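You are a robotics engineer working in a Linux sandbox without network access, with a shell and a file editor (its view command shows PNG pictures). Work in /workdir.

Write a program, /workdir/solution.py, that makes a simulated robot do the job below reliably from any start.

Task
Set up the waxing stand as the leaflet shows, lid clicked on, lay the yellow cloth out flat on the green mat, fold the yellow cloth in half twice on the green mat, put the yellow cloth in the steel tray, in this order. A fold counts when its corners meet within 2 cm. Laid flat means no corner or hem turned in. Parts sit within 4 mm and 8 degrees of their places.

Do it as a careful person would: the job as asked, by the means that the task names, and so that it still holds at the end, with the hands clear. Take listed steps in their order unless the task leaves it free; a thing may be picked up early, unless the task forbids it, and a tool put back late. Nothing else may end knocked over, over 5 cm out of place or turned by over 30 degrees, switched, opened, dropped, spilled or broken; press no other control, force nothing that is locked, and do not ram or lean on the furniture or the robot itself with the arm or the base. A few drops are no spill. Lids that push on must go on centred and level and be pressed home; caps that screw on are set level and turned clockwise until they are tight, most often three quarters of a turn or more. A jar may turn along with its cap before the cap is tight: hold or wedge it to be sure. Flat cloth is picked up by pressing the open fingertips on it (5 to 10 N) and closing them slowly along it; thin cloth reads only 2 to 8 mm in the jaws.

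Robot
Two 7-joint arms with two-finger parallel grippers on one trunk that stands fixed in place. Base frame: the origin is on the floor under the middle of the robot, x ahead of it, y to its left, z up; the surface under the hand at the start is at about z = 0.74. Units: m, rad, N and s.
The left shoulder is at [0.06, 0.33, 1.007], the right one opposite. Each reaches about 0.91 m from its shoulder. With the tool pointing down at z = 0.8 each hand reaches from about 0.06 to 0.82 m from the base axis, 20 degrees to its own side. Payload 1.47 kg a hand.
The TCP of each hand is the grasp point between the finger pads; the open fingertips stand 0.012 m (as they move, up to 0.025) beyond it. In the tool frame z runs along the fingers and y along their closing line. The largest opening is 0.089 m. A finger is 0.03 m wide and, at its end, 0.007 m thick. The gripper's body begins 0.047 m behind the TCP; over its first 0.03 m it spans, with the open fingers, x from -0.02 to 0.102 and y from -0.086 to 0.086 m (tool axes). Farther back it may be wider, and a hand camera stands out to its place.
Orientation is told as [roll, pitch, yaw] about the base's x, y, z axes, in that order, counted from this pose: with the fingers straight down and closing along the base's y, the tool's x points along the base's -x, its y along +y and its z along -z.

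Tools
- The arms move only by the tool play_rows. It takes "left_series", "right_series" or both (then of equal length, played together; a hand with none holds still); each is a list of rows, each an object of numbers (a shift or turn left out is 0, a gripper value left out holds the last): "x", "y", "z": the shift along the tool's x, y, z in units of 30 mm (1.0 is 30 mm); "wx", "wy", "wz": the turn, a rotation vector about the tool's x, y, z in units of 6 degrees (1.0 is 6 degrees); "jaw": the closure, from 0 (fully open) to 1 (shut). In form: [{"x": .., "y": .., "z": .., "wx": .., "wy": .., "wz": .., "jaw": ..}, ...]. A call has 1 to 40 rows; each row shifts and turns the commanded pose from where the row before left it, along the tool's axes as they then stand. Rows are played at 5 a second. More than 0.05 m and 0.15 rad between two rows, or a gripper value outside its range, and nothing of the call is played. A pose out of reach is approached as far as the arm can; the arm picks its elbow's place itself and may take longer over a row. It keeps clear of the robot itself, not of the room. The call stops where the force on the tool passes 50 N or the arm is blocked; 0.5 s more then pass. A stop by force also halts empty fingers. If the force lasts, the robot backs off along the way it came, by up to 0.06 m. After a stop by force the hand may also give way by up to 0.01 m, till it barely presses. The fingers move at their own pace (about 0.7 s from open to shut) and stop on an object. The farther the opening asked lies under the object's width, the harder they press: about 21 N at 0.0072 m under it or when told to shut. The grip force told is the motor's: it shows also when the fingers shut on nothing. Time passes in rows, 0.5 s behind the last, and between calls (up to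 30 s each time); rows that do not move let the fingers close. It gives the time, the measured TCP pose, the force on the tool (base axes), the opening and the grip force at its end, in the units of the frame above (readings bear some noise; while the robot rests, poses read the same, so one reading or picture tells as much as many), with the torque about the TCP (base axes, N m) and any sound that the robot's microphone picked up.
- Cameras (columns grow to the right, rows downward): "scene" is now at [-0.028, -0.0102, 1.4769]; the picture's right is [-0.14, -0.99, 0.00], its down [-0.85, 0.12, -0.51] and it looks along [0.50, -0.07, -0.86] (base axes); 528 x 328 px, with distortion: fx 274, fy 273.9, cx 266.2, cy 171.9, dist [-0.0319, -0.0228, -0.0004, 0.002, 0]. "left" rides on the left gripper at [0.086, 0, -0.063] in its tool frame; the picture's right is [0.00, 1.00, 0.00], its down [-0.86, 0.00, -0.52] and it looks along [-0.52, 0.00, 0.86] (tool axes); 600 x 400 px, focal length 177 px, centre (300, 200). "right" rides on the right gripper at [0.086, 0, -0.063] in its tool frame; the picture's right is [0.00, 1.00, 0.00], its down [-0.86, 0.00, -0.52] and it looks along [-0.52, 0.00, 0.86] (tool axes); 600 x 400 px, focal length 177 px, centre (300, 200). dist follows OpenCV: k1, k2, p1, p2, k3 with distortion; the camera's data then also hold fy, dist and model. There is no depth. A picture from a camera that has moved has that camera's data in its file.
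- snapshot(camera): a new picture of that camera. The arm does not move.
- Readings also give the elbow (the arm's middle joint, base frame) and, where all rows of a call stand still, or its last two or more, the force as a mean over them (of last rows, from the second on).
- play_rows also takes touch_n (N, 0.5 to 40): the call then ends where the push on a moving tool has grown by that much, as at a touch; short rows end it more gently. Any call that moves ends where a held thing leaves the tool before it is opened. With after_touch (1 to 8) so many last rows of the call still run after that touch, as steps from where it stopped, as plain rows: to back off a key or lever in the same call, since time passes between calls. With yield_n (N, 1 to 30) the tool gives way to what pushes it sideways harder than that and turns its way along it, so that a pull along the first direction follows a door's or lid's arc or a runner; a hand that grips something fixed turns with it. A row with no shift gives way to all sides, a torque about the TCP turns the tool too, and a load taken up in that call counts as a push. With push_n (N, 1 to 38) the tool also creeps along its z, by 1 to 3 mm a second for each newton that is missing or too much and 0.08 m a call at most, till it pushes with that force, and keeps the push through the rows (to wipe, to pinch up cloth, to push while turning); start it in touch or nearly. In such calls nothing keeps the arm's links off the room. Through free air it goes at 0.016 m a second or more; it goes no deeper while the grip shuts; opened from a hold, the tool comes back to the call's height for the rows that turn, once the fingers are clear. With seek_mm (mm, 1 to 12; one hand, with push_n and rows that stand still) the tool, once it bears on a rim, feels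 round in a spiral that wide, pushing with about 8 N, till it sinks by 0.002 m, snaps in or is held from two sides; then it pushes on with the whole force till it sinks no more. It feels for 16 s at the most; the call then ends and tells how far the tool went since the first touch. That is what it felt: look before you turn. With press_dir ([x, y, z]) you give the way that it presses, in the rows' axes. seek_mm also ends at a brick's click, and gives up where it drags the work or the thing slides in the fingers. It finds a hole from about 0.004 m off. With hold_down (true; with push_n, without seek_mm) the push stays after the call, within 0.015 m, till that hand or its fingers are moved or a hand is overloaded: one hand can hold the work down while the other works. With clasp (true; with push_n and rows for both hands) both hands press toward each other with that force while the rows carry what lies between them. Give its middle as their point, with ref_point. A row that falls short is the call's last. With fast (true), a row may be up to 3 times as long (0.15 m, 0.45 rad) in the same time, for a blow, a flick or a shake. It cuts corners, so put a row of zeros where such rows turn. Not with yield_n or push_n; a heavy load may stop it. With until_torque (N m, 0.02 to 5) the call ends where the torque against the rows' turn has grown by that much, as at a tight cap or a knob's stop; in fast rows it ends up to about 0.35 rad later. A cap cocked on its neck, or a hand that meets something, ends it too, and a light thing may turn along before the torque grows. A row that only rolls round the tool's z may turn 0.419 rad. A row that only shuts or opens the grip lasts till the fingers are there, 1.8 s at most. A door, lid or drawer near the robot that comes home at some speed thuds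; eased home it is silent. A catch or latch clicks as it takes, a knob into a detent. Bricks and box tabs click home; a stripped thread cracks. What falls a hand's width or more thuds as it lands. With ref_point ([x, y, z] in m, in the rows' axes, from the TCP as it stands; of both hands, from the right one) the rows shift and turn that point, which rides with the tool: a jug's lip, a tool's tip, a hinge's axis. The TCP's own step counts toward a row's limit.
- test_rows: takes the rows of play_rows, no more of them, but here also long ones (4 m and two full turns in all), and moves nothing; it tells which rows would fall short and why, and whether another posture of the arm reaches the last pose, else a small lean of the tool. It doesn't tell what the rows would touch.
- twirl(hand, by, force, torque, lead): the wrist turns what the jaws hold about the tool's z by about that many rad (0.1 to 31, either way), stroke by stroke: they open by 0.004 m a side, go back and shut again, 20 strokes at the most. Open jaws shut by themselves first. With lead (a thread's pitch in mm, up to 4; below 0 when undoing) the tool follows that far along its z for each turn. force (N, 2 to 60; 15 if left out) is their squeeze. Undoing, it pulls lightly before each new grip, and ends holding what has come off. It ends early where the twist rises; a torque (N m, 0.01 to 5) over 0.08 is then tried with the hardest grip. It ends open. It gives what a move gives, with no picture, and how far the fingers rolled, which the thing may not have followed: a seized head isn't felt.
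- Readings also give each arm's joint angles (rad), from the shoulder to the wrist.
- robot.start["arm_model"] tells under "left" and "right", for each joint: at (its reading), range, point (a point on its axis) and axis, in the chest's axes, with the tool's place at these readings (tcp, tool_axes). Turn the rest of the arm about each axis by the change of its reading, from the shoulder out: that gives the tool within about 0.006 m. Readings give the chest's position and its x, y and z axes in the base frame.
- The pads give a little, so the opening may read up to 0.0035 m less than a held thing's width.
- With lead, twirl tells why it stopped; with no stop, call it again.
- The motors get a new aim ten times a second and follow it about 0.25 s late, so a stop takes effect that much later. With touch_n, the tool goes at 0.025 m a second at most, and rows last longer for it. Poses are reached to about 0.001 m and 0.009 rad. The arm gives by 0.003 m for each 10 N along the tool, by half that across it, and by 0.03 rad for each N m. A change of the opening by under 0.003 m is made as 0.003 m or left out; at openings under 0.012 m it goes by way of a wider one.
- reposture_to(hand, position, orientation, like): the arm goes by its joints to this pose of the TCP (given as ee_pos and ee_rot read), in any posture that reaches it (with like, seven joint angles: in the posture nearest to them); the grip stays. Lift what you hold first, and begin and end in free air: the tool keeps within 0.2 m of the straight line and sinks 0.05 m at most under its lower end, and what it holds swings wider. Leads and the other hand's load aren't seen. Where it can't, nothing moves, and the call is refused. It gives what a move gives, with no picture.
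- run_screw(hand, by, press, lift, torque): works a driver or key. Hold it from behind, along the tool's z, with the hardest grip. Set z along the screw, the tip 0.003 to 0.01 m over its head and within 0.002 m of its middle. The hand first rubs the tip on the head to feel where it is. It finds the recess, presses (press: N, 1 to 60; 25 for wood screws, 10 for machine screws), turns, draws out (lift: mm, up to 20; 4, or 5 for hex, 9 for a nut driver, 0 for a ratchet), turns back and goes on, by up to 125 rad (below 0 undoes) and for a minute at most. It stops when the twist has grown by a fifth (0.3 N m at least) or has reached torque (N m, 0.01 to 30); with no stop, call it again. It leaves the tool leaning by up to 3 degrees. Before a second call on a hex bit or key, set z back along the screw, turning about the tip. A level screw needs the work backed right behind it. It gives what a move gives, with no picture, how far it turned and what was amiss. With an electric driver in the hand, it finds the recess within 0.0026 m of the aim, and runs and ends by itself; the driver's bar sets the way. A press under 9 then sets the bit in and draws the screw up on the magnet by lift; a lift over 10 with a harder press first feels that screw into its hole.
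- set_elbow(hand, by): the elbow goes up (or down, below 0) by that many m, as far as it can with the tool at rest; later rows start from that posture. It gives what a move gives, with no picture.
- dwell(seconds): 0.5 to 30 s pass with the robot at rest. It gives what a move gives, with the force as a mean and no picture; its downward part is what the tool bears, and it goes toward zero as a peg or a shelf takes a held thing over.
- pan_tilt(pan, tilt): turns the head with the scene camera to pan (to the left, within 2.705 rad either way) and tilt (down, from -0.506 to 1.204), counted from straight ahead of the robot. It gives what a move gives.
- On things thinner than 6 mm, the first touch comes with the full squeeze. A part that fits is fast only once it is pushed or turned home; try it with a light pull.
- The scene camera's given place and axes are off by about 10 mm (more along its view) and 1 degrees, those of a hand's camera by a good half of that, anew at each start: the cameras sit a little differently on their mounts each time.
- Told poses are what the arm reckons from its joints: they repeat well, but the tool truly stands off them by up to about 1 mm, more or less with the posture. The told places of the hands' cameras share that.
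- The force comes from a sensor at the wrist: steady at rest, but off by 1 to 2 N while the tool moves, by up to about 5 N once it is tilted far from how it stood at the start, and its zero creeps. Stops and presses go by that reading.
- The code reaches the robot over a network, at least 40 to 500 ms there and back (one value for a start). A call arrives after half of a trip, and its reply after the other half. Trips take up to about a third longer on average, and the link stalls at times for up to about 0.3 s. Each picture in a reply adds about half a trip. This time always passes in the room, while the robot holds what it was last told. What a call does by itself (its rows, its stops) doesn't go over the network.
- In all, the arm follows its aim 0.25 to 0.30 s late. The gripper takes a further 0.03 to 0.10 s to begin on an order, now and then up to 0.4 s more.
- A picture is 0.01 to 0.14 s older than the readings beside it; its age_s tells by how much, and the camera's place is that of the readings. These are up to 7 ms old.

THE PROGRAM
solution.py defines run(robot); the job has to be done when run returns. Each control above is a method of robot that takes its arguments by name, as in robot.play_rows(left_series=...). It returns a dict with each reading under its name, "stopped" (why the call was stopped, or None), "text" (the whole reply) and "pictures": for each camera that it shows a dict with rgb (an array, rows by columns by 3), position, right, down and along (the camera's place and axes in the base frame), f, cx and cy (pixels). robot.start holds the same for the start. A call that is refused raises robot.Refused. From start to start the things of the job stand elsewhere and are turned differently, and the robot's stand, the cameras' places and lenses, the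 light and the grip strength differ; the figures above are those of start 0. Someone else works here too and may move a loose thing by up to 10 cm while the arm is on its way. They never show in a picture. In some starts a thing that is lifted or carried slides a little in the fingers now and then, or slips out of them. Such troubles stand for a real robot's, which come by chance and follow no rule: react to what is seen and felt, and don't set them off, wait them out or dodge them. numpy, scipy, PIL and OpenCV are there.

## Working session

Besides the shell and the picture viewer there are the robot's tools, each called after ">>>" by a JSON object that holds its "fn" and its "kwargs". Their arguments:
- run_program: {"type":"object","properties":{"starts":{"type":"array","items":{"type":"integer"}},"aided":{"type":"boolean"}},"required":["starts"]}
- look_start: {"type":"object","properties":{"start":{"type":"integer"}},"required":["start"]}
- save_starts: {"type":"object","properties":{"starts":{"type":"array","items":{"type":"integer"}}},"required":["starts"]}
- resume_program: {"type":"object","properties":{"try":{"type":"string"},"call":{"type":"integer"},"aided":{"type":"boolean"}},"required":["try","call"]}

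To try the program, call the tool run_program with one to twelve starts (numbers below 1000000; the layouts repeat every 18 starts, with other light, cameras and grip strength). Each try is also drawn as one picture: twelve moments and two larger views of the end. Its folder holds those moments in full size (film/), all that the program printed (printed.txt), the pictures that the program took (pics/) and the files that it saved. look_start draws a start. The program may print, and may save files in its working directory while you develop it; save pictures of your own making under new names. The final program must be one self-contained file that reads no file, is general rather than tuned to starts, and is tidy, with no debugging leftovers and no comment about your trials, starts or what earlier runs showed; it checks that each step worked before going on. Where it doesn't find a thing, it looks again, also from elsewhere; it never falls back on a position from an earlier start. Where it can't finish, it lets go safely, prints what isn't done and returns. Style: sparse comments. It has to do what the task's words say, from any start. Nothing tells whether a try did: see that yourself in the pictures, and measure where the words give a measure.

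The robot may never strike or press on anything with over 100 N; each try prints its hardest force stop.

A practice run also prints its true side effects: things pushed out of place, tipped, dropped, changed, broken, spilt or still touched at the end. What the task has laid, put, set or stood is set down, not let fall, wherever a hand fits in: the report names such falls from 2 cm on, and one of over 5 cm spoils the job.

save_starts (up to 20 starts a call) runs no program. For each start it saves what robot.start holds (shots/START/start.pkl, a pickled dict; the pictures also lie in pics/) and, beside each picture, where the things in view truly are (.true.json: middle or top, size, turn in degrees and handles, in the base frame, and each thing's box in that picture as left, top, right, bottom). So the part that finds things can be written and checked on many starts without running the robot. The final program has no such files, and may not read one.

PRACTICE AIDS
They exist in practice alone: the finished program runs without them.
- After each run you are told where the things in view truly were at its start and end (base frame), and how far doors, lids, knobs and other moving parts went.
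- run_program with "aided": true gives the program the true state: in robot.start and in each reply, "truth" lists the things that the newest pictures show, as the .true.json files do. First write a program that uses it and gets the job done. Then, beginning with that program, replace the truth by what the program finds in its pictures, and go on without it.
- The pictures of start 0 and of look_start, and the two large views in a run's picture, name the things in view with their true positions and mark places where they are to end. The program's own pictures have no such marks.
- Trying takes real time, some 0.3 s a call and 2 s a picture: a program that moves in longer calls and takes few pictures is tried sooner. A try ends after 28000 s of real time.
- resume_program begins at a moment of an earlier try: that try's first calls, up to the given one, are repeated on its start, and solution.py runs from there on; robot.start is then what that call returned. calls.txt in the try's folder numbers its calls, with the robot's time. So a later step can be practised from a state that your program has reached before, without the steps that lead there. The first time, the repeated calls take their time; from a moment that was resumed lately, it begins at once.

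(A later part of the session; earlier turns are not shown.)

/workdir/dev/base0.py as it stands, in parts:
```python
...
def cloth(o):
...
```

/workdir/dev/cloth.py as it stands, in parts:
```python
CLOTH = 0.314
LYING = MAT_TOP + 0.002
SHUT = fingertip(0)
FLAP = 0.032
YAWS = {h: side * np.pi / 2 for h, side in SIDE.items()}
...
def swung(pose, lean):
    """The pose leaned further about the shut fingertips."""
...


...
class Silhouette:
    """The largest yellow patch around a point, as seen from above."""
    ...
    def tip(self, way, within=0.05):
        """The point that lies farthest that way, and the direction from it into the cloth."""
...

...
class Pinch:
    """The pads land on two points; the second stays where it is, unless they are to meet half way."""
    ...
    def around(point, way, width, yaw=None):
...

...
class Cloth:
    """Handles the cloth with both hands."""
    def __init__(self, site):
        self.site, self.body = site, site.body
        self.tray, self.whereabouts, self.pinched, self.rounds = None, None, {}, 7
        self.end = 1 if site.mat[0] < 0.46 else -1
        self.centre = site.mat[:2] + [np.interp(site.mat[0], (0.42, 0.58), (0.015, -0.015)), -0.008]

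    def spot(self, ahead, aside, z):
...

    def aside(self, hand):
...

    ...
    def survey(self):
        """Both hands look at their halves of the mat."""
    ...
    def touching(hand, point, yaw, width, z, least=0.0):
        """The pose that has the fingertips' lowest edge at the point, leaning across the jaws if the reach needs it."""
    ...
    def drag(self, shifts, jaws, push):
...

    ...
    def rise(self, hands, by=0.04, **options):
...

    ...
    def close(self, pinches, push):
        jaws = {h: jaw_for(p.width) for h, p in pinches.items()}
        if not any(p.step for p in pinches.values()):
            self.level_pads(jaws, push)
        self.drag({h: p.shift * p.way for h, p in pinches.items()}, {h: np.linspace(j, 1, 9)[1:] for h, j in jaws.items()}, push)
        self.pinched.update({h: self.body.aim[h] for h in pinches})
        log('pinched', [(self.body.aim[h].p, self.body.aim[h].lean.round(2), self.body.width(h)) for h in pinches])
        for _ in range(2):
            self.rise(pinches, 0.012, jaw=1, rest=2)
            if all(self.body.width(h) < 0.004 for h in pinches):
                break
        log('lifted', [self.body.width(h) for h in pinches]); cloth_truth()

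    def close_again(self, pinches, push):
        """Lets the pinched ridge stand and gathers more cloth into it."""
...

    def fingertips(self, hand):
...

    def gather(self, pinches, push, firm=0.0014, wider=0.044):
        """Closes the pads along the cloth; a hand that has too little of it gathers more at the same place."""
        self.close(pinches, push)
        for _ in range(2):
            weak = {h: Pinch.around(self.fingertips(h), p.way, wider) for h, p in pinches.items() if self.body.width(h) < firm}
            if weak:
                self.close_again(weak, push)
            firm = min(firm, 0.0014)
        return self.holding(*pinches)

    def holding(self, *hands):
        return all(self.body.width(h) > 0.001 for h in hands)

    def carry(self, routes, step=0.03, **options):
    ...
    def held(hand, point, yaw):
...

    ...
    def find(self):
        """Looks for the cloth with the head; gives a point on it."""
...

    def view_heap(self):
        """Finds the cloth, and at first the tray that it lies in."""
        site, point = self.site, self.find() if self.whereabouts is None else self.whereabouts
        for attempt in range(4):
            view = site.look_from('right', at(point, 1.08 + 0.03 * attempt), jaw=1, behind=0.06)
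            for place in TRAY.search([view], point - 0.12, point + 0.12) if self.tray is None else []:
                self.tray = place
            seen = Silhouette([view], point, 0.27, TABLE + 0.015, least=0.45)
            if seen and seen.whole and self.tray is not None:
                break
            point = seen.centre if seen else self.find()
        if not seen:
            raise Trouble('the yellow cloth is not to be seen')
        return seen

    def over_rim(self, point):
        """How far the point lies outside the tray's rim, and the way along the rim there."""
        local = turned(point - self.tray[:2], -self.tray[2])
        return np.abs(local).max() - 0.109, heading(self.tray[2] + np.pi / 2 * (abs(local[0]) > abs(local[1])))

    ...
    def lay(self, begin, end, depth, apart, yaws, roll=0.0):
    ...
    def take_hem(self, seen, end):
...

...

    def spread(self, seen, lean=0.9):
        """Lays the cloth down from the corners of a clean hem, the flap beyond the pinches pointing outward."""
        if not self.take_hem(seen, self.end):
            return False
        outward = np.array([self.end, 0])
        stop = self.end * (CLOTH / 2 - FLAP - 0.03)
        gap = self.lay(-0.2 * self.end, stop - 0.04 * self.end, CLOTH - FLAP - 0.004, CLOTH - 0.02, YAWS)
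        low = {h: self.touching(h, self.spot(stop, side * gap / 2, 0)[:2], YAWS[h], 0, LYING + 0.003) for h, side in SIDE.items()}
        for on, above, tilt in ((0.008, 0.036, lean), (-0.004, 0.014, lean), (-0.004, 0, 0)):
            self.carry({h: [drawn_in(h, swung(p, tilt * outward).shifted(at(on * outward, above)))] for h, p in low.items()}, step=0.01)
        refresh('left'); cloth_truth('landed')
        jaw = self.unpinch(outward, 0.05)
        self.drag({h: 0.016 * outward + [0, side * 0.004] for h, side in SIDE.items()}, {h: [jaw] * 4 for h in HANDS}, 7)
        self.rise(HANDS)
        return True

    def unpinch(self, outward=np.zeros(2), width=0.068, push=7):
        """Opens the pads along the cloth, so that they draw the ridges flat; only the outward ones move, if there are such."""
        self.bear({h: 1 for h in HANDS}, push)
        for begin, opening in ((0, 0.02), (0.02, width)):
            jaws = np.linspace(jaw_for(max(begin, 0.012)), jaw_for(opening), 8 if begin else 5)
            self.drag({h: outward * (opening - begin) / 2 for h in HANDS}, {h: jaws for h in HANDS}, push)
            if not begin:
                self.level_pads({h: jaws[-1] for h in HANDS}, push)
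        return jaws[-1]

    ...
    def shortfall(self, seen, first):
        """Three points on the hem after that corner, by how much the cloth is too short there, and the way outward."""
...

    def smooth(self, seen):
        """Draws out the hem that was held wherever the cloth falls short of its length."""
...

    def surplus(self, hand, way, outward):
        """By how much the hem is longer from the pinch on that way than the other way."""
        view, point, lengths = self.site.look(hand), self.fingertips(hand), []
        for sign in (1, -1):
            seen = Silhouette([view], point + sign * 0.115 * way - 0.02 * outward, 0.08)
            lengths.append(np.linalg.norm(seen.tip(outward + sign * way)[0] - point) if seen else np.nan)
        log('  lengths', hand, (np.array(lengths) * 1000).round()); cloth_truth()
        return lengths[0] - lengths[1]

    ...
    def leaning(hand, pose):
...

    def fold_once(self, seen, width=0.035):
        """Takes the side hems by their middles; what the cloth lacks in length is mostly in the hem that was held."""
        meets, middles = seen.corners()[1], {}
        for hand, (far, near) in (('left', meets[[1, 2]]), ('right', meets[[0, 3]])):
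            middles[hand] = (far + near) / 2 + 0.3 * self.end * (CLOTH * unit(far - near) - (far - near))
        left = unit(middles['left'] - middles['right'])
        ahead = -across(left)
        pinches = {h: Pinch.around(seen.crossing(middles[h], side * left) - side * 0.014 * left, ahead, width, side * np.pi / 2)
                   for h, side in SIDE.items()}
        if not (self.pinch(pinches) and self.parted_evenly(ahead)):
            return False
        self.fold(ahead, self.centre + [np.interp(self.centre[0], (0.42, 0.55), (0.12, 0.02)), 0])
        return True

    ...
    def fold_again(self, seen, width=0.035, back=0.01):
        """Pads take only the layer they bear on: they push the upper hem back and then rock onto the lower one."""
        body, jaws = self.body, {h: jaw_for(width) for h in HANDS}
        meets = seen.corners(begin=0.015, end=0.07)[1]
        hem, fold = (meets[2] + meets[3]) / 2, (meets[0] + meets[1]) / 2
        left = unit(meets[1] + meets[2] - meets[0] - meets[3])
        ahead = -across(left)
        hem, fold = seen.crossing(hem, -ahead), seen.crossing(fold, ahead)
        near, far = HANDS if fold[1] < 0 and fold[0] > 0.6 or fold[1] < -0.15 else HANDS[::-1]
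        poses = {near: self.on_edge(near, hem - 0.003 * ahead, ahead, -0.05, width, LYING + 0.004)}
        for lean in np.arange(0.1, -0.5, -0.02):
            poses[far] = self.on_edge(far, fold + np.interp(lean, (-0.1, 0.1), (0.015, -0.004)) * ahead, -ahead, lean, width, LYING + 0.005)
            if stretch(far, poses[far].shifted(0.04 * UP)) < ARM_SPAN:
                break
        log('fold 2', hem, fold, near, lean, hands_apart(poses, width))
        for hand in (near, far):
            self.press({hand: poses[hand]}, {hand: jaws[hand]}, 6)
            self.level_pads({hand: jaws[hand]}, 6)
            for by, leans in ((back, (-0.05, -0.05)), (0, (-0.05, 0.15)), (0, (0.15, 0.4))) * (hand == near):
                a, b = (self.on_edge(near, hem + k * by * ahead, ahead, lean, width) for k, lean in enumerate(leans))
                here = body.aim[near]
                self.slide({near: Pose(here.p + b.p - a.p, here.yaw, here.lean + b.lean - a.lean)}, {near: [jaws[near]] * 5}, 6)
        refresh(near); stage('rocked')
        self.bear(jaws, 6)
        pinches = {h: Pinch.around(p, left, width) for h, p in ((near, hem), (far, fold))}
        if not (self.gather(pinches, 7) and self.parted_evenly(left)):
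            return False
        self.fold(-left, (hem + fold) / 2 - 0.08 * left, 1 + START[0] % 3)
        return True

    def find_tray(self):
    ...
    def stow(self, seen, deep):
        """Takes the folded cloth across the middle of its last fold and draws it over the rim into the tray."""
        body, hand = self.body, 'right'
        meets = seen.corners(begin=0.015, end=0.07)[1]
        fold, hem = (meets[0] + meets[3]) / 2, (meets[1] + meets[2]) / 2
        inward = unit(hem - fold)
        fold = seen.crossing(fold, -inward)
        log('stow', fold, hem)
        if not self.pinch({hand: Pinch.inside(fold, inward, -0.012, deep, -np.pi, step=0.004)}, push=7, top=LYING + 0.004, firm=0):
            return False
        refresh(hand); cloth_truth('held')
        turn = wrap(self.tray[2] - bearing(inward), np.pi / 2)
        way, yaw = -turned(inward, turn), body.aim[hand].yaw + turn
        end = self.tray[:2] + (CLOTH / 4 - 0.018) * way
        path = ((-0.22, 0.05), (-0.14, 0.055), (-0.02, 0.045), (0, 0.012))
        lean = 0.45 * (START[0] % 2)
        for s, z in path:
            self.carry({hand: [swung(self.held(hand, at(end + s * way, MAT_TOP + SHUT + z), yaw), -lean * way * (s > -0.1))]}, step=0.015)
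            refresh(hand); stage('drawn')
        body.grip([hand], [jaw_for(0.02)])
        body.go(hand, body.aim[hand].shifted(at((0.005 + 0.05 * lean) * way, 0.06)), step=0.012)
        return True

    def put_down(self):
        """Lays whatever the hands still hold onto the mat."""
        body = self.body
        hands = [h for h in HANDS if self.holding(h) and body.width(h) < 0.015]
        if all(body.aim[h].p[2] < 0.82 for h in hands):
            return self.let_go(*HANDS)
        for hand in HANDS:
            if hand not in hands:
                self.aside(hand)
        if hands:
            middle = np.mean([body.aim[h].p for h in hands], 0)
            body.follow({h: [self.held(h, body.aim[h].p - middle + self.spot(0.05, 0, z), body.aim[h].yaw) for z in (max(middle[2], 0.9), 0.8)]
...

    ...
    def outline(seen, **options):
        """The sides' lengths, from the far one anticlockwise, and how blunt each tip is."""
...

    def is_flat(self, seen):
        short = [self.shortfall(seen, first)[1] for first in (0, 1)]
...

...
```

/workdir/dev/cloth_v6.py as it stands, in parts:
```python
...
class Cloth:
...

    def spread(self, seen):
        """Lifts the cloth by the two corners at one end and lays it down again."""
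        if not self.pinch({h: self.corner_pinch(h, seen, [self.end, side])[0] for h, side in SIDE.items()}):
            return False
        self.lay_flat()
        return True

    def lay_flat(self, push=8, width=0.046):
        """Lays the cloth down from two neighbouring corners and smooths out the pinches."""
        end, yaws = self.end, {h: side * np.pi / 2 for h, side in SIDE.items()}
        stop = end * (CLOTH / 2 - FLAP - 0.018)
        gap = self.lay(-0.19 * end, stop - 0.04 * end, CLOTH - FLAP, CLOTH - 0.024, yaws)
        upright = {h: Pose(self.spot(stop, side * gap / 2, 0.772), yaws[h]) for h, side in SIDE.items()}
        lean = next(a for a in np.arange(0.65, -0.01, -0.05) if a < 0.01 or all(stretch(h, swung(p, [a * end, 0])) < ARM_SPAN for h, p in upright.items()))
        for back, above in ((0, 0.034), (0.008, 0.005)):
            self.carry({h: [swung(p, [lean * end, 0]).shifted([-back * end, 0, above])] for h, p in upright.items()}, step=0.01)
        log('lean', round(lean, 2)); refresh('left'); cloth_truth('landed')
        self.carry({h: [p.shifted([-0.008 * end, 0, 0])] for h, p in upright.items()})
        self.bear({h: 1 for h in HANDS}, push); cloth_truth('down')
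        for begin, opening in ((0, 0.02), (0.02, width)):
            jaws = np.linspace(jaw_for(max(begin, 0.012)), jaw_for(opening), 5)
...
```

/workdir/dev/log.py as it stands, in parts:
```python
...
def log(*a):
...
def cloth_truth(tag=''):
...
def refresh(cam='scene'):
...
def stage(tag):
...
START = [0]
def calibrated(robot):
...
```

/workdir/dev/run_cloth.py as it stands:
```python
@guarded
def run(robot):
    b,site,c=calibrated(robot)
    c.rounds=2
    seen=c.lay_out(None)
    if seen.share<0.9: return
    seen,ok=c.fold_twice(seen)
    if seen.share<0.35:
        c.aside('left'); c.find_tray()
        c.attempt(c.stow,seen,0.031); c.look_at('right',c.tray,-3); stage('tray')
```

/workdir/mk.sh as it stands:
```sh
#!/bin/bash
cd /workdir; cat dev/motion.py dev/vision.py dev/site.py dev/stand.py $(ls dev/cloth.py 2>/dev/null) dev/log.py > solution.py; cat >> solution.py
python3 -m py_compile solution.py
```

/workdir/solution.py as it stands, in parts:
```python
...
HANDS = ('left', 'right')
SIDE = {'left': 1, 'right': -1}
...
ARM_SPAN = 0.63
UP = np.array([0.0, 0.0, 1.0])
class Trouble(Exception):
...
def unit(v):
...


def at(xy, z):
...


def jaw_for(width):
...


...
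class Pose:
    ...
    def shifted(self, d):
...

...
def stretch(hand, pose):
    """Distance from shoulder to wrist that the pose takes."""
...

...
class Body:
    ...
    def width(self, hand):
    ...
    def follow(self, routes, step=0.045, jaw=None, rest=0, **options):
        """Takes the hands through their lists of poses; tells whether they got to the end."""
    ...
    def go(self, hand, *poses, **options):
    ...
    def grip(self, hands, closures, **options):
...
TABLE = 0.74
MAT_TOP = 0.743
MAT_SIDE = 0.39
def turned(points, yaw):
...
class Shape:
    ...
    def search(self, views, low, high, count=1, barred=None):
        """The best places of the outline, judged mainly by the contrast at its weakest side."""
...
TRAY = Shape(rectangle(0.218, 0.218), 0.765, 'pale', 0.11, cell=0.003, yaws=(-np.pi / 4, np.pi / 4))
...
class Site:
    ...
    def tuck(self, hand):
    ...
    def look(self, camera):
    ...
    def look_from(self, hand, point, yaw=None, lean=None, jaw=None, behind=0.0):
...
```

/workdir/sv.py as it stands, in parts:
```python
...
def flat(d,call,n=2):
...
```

```bash
cd /workdir && cat dev/vision.py; nproc; free -g | head -2
```

```text
TABLE = 0.74
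MAT_TOP = 0.743
MAT_SIDE = 0.39


def turned(points, yaw):
    points = np.asarray(points, float)
    R = rotvec([0, 0, yaw])
    return points @ R.T if points.shape[-1] == 3 else points @ R[:2, :2].T


def placed(points, place):
    """Points of a model that stands at place: x, y and yaw."""
    points = turned(points, place[2])
    points[..., :2] += place[:2]
    return points


def level(xy, z):
    xy = np.asarray(xy, float)
    return np.concatenate([xy, np.full(xy.shape[:-1] + (1,), z)], -1)


def rectangle(length, width):
    return np.array([[1, -1], [1, 1], [-1, 1], [-1, -1]]) * [length / 2, width / 2]


def circle(radius, n=24):
    return radius * heading(np.arange(n) * 2 * np.pi / n).T


def along_outline(corners, spacing, margin=0.0):
    """Points on the sides of a polygon, and the way of the side at each."""
    points, ways = [], []
    for a, b in zip(corners, np.roll(corners, -1, 0)):
        length = np.linalg.norm(b - a)
        n = max(1, int((length - 2 * margin) / spacing))
        for s in margin + (np.arange(n) + 0.5) / n * (length - 2 * margin):
            points.append(a + s * unit(b - a))
            ways.append(unit(b - a))
    return np.array(points), np.array(ways)


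def sample(image, px):
    return ndimage.map_coordinates(image, [px[..., 1], px[..., 0]], order=1, mode='nearest')


class View:
    """A picture with its camera; mount is the camera's turn and shift from where it is told to be."""

    def __init__(self, picture, mount=np.zeros(6)):
        self.rgb = np.asarray(picture['rgb'], np.float32)
        self.told = np.array(picture['position']), np.array([picture[k] for k in ('right', 'down', 'along')])
        self.focal = np.array([picture['f'], picture.get('fy', picture['f'])])
        self.centre = np.array([picture['cx'], picture['cy']]) - 0.5
        self.dist = np.array(picture.get('dist', np.zeros(5)), float)
        self.clear = np.ones(self.rgb.shape[:2], np.uint8)
        self.set_mount(mount)

    def set_mount(self, mount):
        position, axes = self.told
        self.position, self.axes = position + mount[3:] @ axes, rotvec(mount[:3]) @ axes

    def distort(self, u):
        k1, k2, p1, p2, k3 = self.dist
        x, y = u[..., 0], u[..., 1]
        r = np.minimum(x * x + y * y, 2.0)
        scale = 1 + r * (k1 + r * (k2 + r * k3))
        return np.stack([x * scale + 2 * p1 * x * y + p2 * (r + 2 * x * x),
                         y * scale + 2 * p2 * x * y + p1 * (r + 2 * y * y)], -1)

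    def project(self, points):
        c = (np.asarray(points) - self.position) @ self.axes.T
        return self.distort(c[..., :2] / np.maximum(c[..., 2:], 1e-3)) * self.focal + self.centre

    def rays(self, px):
        seen = (np.asarray(px, float) - self.centre) / self.focal
        u = seen.copy()
        for _ in range(8 if self.dist.any() else 0):
            u += seen - self.distort(u)
        return level(u, 1.0) @ self.axes

    def on_level(self, px, z):
        rays = self.rays(px)
        return self.position[:2] + rays[..., :2] * (z - self.position[2]) / np.minimum(rays[..., 2:], -1e-3)

    def shows(self, px):
        rows, columns = self.clear.shape
        i = np.rint(np.clip(px, -1, 1e4)).astype(int)
        inside = (i[..., 0] > 0) & (i[..., 0] < columns - 1) & (i[..., 1] > 0) & (i[..., 1] < rows - 1)
        return inside & (self.clear[np.clip(i[..., 1], 0, rows - 1), np.clip(i[..., 0], 0, columns - 1)] > 0)

    def hide(self, points, margin=3):
        points = points[(points - self.position) @ self.axes[2] > 0.01]
        if len(points):
            hull = cv2.convexHull(np.rint(self.project(points)).astype(np.int32))
            cv2.fillConvexPoly(self.clear, hull, 0)
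            cv2.polylines(self.clear, [hull], True, 0, 2 * margin)

    def edges(self, image, points, ways, reach, least=2.5):
        """Where the image falls most steeply across each piece of an outline that runs anticlockwise from above."""
        px = self.project(points)
        way = self.project(points + 0.001 * ways) - px
        normal = way[:, ::-1] * [-1, 1] / np.linalg.norm(way, axis=1, keepdims=True)
        offsets = np.arange(-reach - 1, reach + 1.1, 0.5)
        lines = px[:, None] + offsets[:, None] * normal[:, None]
        fall = -ndimage.gaussian_filter1d(sample(image, lines), 1.6, axis=1, order=1, mode='nearest') * 2
        best = np.clip(fall.argmax(1), 1, len(offsets) - 2)
        a, b, c = (fall[np.arange(len(px)), best + k] for k in (-1, 0, 1))
        shift = offsets[best] + 0.25 * np.clip((a - c) / np.minimum(a - 2 * b + c, -1e-9), -2, 2)
        found = px + shift[:, None] * normal
        good = (b > least) & (np.abs(shift) < reach) & self.shows(found + 3 * normal) & self.shows(found - 3 * normal)
        return good, found, normal

    def tone(self, name, linear=False):
        """How much each pixel has of a colour. On the log scale shade matters little; the linear keeps edges true."""
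        r, g, b = np.moveaxis(self.rgb if linear else np.log(self.rgb + 12), -1, 0)
        return {'bright': lambda: r,
                'dark': lambda: -g,
                'pale': lambda: b,
                'green': lambda: g - r,
                'warm': lambda: r - b,
                'blue': lambda: b - r,
                'red': lambda: r - g - np.abs(g - b),
                'yellow': lambda: np.minimum(r, g) - b,
                'orange': lambda: np.minimum(r - b, 2.5 * (g - b))}[name]()


class Plan:
    """A grid over a part of the table, on which pictures are laid out as seen from straight above."""

    def __init__(self, low, high, cell):
        self.cell = cell
        self.xy = np.stack(np.meshgrid(*(np.arange(a, b, cell) for a, b in zip(low, high)), indexing='ij'), -1)

    def of(self, view, image, z):
        px = view.project(level(self.xy, z)).astype(np.float32)
        laid = cv2.remap(image, px[..., 0], px[..., 1], cv2.INTER_LINEAR)
        return np.where(view.shows(px), laid, np.nan)


class Shape:
    """The outline of a thing's top, and the colour in which it stands out."""

    def __init__(self, outline, z, tone, least, solid_from=None, cell=0.002, sides=range(4), yaws=None, rim=False):
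        self.outline, self.z, self.tone, self.least, self.cell, self.sides = outline, z, tone, least, cell, sides
        self.edge = 'dark' if rim else tone
        self.cues = [(tone, (1, 0, -1))] + [('dark', (0.5, -1, 0.5))] * rim
        self.radius = np.linalg.norm(outline, axis=1).max()
        self.round = len(outline) > 4
        self.yaws = [0.0] if self.round else np.arange(*(yaws or (0, np.pi)), 2 * cell / self.radius)
        self.levels = [z] if solid_from is None else [solid_from, (solid_from + z) / 2, z]
        self.points, self.ways = along_outline(level(outline, z), min(0.005, self.radius / 20), 0 if self.round else 0.002)
        self.outward = self.ways[:, 1::-1] * [1, -1]
        self.side = np.rint(np.arctan2(self.outward[:, 1], self.outward[:, 0]) / (np.pi / 2)).astype(int) % 4

    def lifted(self, rise):
        shape = copy.copy(self)
        shape.z, shape.points, shape.levels = self.z + rise, self.points + rise * UP, [z + rise for z in self.levels]
        return shape

    def near(self, views, place, within):
        """The outline's place if it is found close to the given one."""
        starts = self.search(views, place[:2] - within - self.cell, place[:2] + within + self.cell)
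        for start, least in [(start, 0.55) for start in starts] + [(place, 0.8)]:
            found, share = self.fit(views, start)
            if share > least:
                return found
        return None

    def laid_out(self, views, plan, tone):
        laid = np.array([np.min([plan.of(v, v.tone(tone), z) for z in self.levels], 0) for v in views])
        seen = np.isfinite(laid).sum(0)
        nearest = ndimage.distance_transform_edt(seen == 0, return_distances=False, return_indices=True)
        image = np.nansum(laid, 0) / np.maximum(seen, 1)
        return cv2.GaussianBlur((image[tuple(nearest)] if seen.any() else image).astype(np.float32), (0, 0), 0.7)

    def search(self, views, low, high, count=1, barred=None):
        """The best places of the outline, judged mainly by the contrast at its weakest side."""
        cell, half = self.cell, int(self.radius / self.cell) + 4
        plan = Plan(np.subtract(low, half * cell), np.add(high, half * cell), cell)
        cues = [(self.laid_out(views, plan, tone), weights) for tone, weights in self.cues]
        best, turn = np.full(plan.xy.shape[:2], -9.0), np.zeros(plan.xy.shape[:2])
        for yaw in self.yaws:
            scores = np.zeros((len(self.sides),) + best.shape)
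            for score, side in zip(scores, self.sides):
                for image, weights in cues:
                    kernel = np.zeros((2 * half + 1,) * 2, np.float32)
                    for offset, weight in zip((-1.8, 0, 1.8), weights):
                        points = (self.points[:, :2] + offset * cell * self.outward)[self.side == side]
                        cells = np.rint(turned(points, yaw) / cell).astype(int) + half
                        np.add.at(kernel, tuple(cells.T), weight / len(points))
                    score += cv2.filter2D(image, -1, kernel)
            score = 0.8 * scores.min(0) + 0.2 * scores.mean(0)
            turn[score > best] = yaw
            best = np.maximum(best, score)
        best[np.any((plan.xy < low) | (plan.xy > high), -1)] = -9
        if barred:
            best[barred(plan.xy)] = -9
        found = []
        while len(found) < count and best.max() > self.least:
            i = np.unravel_index(best.argmax(), best.shape)
            found.append(np.r_[plan.xy[i], turn[i]])
            self.last = best[i]
            best[np.linalg.norm(plan.xy - plan.xy[i], axis=-1) < 0.035] = -9
        return found

    def sightings(self, view, place, reach, all_sides=False):
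        """Edge points for the sides that face away from the camera: only they are true outlines."""
        points = placed(self.points, place)
        good, found, normal = view.edges(view.tone(self.edge, linear=True), points, turned(self.ways, place[2]), reach)
        away = np.sum(turned(self.outward, place[2]) * (view.position - points)[:, :2], 1) < 0.004
        away = (away | all_sides) & view.shows(view.project(points))
        good &= away
        return self.points[good], found[good], normal[good], away.sum()

    @staticmethod
    def misfit(views, sightings, place):
        return np.concatenate([np.sum((v.project(placed(points, place)) - found) * normal, 1)
                               for v, (points, found, normal, _) in zip(views, sightings)])

    def fit(self, views, place, reaches=(7, 3, 2)):
        """Refines a place on the edges in the pictures; gives it and the share of the outline that bears it out."""
        for reach in reaches:
            seen, start = [self.sightings(v, place, reach) for v in views], np.array(place, float)
            result = least_squares(lambda p: np.r_[self.misfit(views, seen, p), (p - start) * [50, 50, 2]], start,
                                   loss='cauchy', f_scale=reach / 4, x_scale=[0.002, 0.002, 0.03])
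            place = result.x
        shown = max(sum(s[3] for s in seen), 0.25 * len(self.points))
        return place, np.sum(np.abs(result.fun[:-3]) < 1.5) / shown
2
               total        used        free      shared  buff/cache   available
Mem:               3           0           3           0           0           3
```

```bash
cd /workdir && python3 - <<'EOF'
s=open('dev/cloth.py').read()
def rep(a,b,n=1):
    global s
    assert s.count(a)==n,(a,s.count(a))
    s=s.replace(a,b)
def between(a,b,new):
    global s
    i=s.index(a); j=s.index(b,i) if b else len(s)
    s=s[:i]+new+s[j:]

rep('''        self.drag({h: p.shift * p.way for h, p in pinches.items()}, {h: np.linspace(j, 1, 9)[1:] for h, j in jaws.items()}, push)
''','''        self.drag({h: p.shift * p.way for h, p in pinches.items()}, {h: np.linspace(j, 1, 9)[1:] for h, j in jaws.items()}, push)
        for hand in [h for h in pinches if self.body.width(h) > 0.012]:
            self.site.tuck(hand)
            self.drag({hand: np.zeros(2)}, {hand: np.linspace(jaw_for(self.body.width(hand)), 1, 7)[1:]}, push)
''')
between('    def gather(','    def holding(','''    def gather(self, pinches, push, firm=0.0014):
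        """Closes the pads along the cloth; a hand that has too little of it gathers more at the same place."""
        self.close(pinches, push)
        for wider in (0.003, 0.006):
            weak = {h: Pinch.around(p.middle, p.way, p.width + wider) for h, p in pinches.items() if self.body.width(h) < firm}
            if weak:
                self.close_again(weak, push)
            firm = min(firm, 0.0014)
        return self.holding(*pinches)

''')
between('    def spread(','    def unpinch(','''    def spread(self, seen):
        """Lays the cloth down from the corners of a clean hem, the flap beyond the pinches pointing outward."""
        if not self.take_hem(seen, self.end):
            return False
        outward, nearer = np.array([self.end, 0]), np.interp(self.centre[0], (0.52, 0.6), (0, 0.025))
        stop = self.end * (CLOTH / 2 - FLAP - 0.03) - nearer
        gap = self.lay(-0.2 * self.end - nearer, stop - 0.04 * self.end, CLOTH - FLAP - 0.004, CLOTH - 0.02, YAWS)
        low = {h: self.touching(h, self.spot(stop, side * gap / 2, 0)[:2], YAWS[h], 0, LYING + 0.003) for h, side in SIDE.items()}
        lean = next((t for t in np.arange(0.9, 0, -0.03) if all(
            stretch(h, swung(p, t * outward).shifted(at(-0.004 * outward, 0.014))) < ARM_SPAN for h, p in low.items())), 0)
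        log('landing lean', round(lean, 2))
        for on, above, tilt in ((0.008, 0.036, lean), (-0.004, 0.014, lean), (-0.004, 0, 0)):
            self.carry({h: [swung(p, tilt * outward).shifted(at(on * outward, above))] for h, p in low.items()}, step=0.01)
        refresh('left'); cloth_truth('landed')
        jaw = self.unpinch(outward, 0.05)
        self.drag({h: 0.016 * outward + [0, side * 0.004] for h, side in SIDE.items()}, {h: [jaw] * 4 for h in HANDS}, 7)
        self.rise(HANDS)
        return True

''')
between('    def surplus(','    @staticmethod\n    def leaning(','''    def hem_lengths(self, hand, way, outward):
        """How long the hem is from the pinch on, that way and the other way."""
        view, point, lengths = self.site.look(hand), self.fingertips(hand), []
        for sign in (1, -1):
            seen = Silhouette([view], point + sign * 0.115 * way - 0.02 * outward, 0.08)
            lengths.append(np.linalg.norm(seen.tip(outward + sign * way)[0] - point) if seen else np.nan)
        log('  lengths', hand, (np.array(lengths) * 1000).round()); cloth_truth()
        return lengths

    def parted_evenly(self, way):
        """Whether the pinches have the cloth by its middle; if not, they are undone."""
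        outward = unit(self.fingertips('left') - self.fingertips('right'))
        lengths = [self.hem_lengths(h, way, side * outward) for h, side in SIDE.items()]
        if not any(abs(a - b) > 0.017 + self.slack or a + b < 0.262 - self.slack for a, b in lengths):
            return True
        self.body.follow({h: [self.pinched[h].shifted(0.003 * UP)] for h in HANDS}, step=0.01)
        self.unpinch()
        self.rise(HANDS)
        return False

    def fold(self, way, end, lean=0.0):
        """Lifts the cloth by the line between the hands and lays both halves down together, going that way."""
        body, poses = self.body, self.pinched
        middle = np.mean([self.fingertips(h) for h in HANDS], 0)

        def to(xy, z, lean=0.0, rest=0):
            self.carry({h: [self.leaning(h, swung(p, -lean * way).shifted(at(xy - middle, z)))] for h, p in poses.items()}, step=0.02, rest=rest)

        top = CLOTH / 2 + 0.011
        to(middle, top)
        to(end - 0.19 * way, top, rest=3); refresh('right'); cloth_truth('hang')
        to(end - 0.16 * way, top - 0.035)
        to(end, 0.005 + 0.008 * lean, lean); refresh('right'); stage('down')
        body.grip(HANDS, [jaw_for(0.02)])
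        path = (0.04 - 0.05 * lean, 0.016 * lean), (0.04, 0.05)
        body.follow({h: [self.leaning(h, body.aim[h].shifted(at(s * way, z))) for s, z in path] for h in HANDS}, step=0.012)

''')
rep('def fold_once(self, seen, width=0.035):','def fold_once(self, seen, width=0.038):')
rep('side * 0.014 * left, ahead, width','side * 0.012 * left, ahead, width')
rep('- 0.08 * left, 1 + START[0] % 3)','- 0.08 * left, 0.5)')
between('        lean = 0.45 * (START','    def put_down(','''        for s, z in path:
            self.carry({hand: [self.held(hand, at(end + s * way, MAT_TOP + SHUT + z), yaw)]}, step=0.015)
        body.grip([hand], [jaw_for(0.02)])
        body.go(hand, body.aim[hand].shifted(at(0.005 * way, 0.06)), step=0.012)
        self.whereabouts = self.tray[:2]
        return True

''')
rep('self.tray, self.whereabouts, self.pinched, self.rounds = None, None, {}, 7','self.tray, self.whereabouts, self.pinched, self.slack = None, None, {}, 0.0')
between('    def is_flat(',None,'''    def on_mat(self, seen):
        return np.abs(turned(seen.edge - self.site.mat[:2], -self.site.mat[2])).max() < MAT_SIDE / 2 + 0.006

    def is_flat(self, seen):
        if seen.share < 0.955 - 3 * self.slack:
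            return False
        short, blunt = [self.shortfall(seen, first)[1] for first in (0, 1)], self.outline(seen)[1]
        log('flat?', round(seen.share, 3), (blunt * 1000).round(), (np.array(short) * 1000).round(), self.on_mat(seen))
        return blunt.max() < 0.0105 + self.slack / 2 and np.max(short) < 0.013 + self.slack and self.on_mat(seen)

    def is_folded(self, seen, times):
        """Layers that miss each other make the outline larger, by half of what they miss by."""
        if not seen:
            return False
        over = self.outline(seen, begin=0.015, end=0.07)[0] - [CLOTH / times, CLOTH / 2] * 2
        log('STAGE over', (over * 1000).round(), round(seen.share, 3))
        return -0.015 < over.min() and over.max() < (0.014, 0.012)[times - 1] + self.slack and seen.share < (0.532, 0.27)[times - 1] + 2 * self.slack

    def attempt(self, step, *args):
        if self.body.state['clock'] > LIMIT[0]: raise Trouble('time')
        try:
            if step(*args):
                return True
            log('STAGE missed', step.__name__)
        except Slipped as e:
            log('STAGE slipped', step.__name__, e)
        self.put_down()
        return False

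    def lay_out(self, seen):
        """Opens the cloth up till it lies flat."""
        for count in range(8):
            if not (seen and (count % 3 or not count and seen.share > 0.8) and self.attempt(self.turn_round, seen)):
                self.attempt(self.open_up, bool(seen) and seen.share < 0.7 and count % 2 == 0)
            seen = self.survey(); stage('rough')
            spread = self.attempt(self.spread, seen)
            seen = self.survey(); stage('spread')
            if spread:
                seen = self.smooth(seen)
            if self.is_flat(seen):
                return seen
            self.slack += 0.0005
        raise Trouble('the cloth could not be laid out flat')

    def fold_twice(self, seen):
        """Gives the outline that is left, and whether it is that of the cloth folded twice."""
        for times, step, ready in ((1, self.fold_once, self.is_flat), (2, self.fold_again, lambda s: self.is_folded(s, 1))):
            for _ in range(3):
                done = self.attempt(step, seen)
                seen = self.survey(); stage('fold%d' % times)
                if done or not ready(seen):
                    break
            if not (done and self.is_folded(seen, times)):
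                return seen, False
        return seen, True

    def put_away(self, seen):
        """Gives the outline that is left, and whether it is that of the folded cloth in the tray."""
        self.aside('left')
        for deep in (0.031, 0.035, 0.039):
            self.find_tray()
            self.attempt(self.stow, seen, deep)
            seen = self.view_heap(LYING + 0.002); stage('tray')
            log('STAGE rim', round(1000 * max(self.over_rim(p)[0] for p in seen.edge[::10])))
            if max(self.over_rim(p)[0] for p in seen.edge[::10]) < 0:
                return seen, self.is_folded(seen, 2)
            if not self.is_folded(seen, 2):
                break
        return seen, False

    def finish(self):
        seen = None
        for _ in range(5):
            seen, done = self.fold_twice(self.lay_out(seen))
            if done:
                seen, done = self.put_away(seen)
            if done:
                return
            self.slack += 0.001
        raise Trouble('the corners of the folded cloth do not meet')
''')
between('    def view_heap(','    def over_rim(','''    def view_heap(self, z=TABLE + 0.015):
        """Finds the cloth, and the tray too if the cloth lies at it."""
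        site, point = self.site, self.find() if self.whereabouts is None else self.whereabouts
        for attempt in range(4):
            view = site.look_from('right', at(point, 1.08 + 0.03 * attempt), jaw=1, behind=0.06)
            if self.tray is None or self.over_rim(point)[0] < 0.03:
                self.tray = next(iter(TRAY.search([view], point - 0.12, point + 0.12)), self.tray)
            seen = Silhouette([view], point, 0.27, z, least=0.45)
            if seen and seen.whole and self.tray is not None:
                break
            point = seen.centre if seen else self.find()
        if not seen or self.tray is None:
            raise Trouble(f'the {"steel tray" if seen else "yellow cloth"} is not to be seen')
        self.whereabouts = seen.centre
        return seen

''')
open('dev/cloth.py','w').write(s)
open('dev/log.py','a').write('LIMIT = [1e9]\n')
open('dev/run_cloth.py','w').write('''@guarded
def run(robot):
    LIMIT[0]=560
    b,site,c=calibrated(robot)
    LIMIT[0]+=b.state['clock']
    c.finish(); log('STAGE DONE')
''')
EOF
./mk.sh < dev/run_cloth.py && python3 undef.py solution.py; python3 - <<'EOF'
import sys; sys.path.insert(0,'/workdir')
import os; os.chdir('/tmp')
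from solution import *
class S: pass
for mx,my in ((0.535,0.045),(0.585,0.045),(0.585,-0.055),(0.635,-0.005),(0.685,-0.055)):
    s=S(); s.mat=np.array([mx,my,0]); s.body=None; c=Cloth(s)
    outward, nearer = np.array([c.end, 0]), np.interp(c.centre[0], (0.52, 0.6), (0, 0.025))
    stop = c.end * (CLOTH / 2 - FLAP - 0.03) - nearer; gap=0.29
    low = {h: c.touching(h, c.spot(stop, side * gap / 2, 0)[:2], YAWS[h], 0, LYING + 0.003) for h, side in SIDE.items()}
    lean = next((t for t in np.arange(0.9, 0, -0.03) if all(stretch(h, swung(p, t * outward).shifted(at(-0.004 * outward, 0.014))) < ARM_SPAN for h, p in low.items())), 0)
    print(mx,my,nearer,lean,[stretch(h, swung(p, lean * outward).shifted(at(0.008 * outward, 0.036))) for h,p in low.items()])
EOF
```

```text
undefined set()
unused ['variant', 'verbose', 'on_level', 'set_up']
self attrs set()
0.535 0.045 0.002636718749999997 0.9 [0.5452996599762076, 0.5657081233960659]
0.585 0.045 0.015624999999999988 0.9 [0.5731834829395732, 0.5927724338177591]
0.585 -0.055 0.015624999999999988 0.9 [0.6013841070705154, 0.5680963881765387]
0.635 -0.005 0.025 0.87 [0.6181621960007467, 0.6115632032157062]
0.685 -0.055 0.025 0.5999999999999998 [0.6190049280010202, 0.585567936500552]
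```

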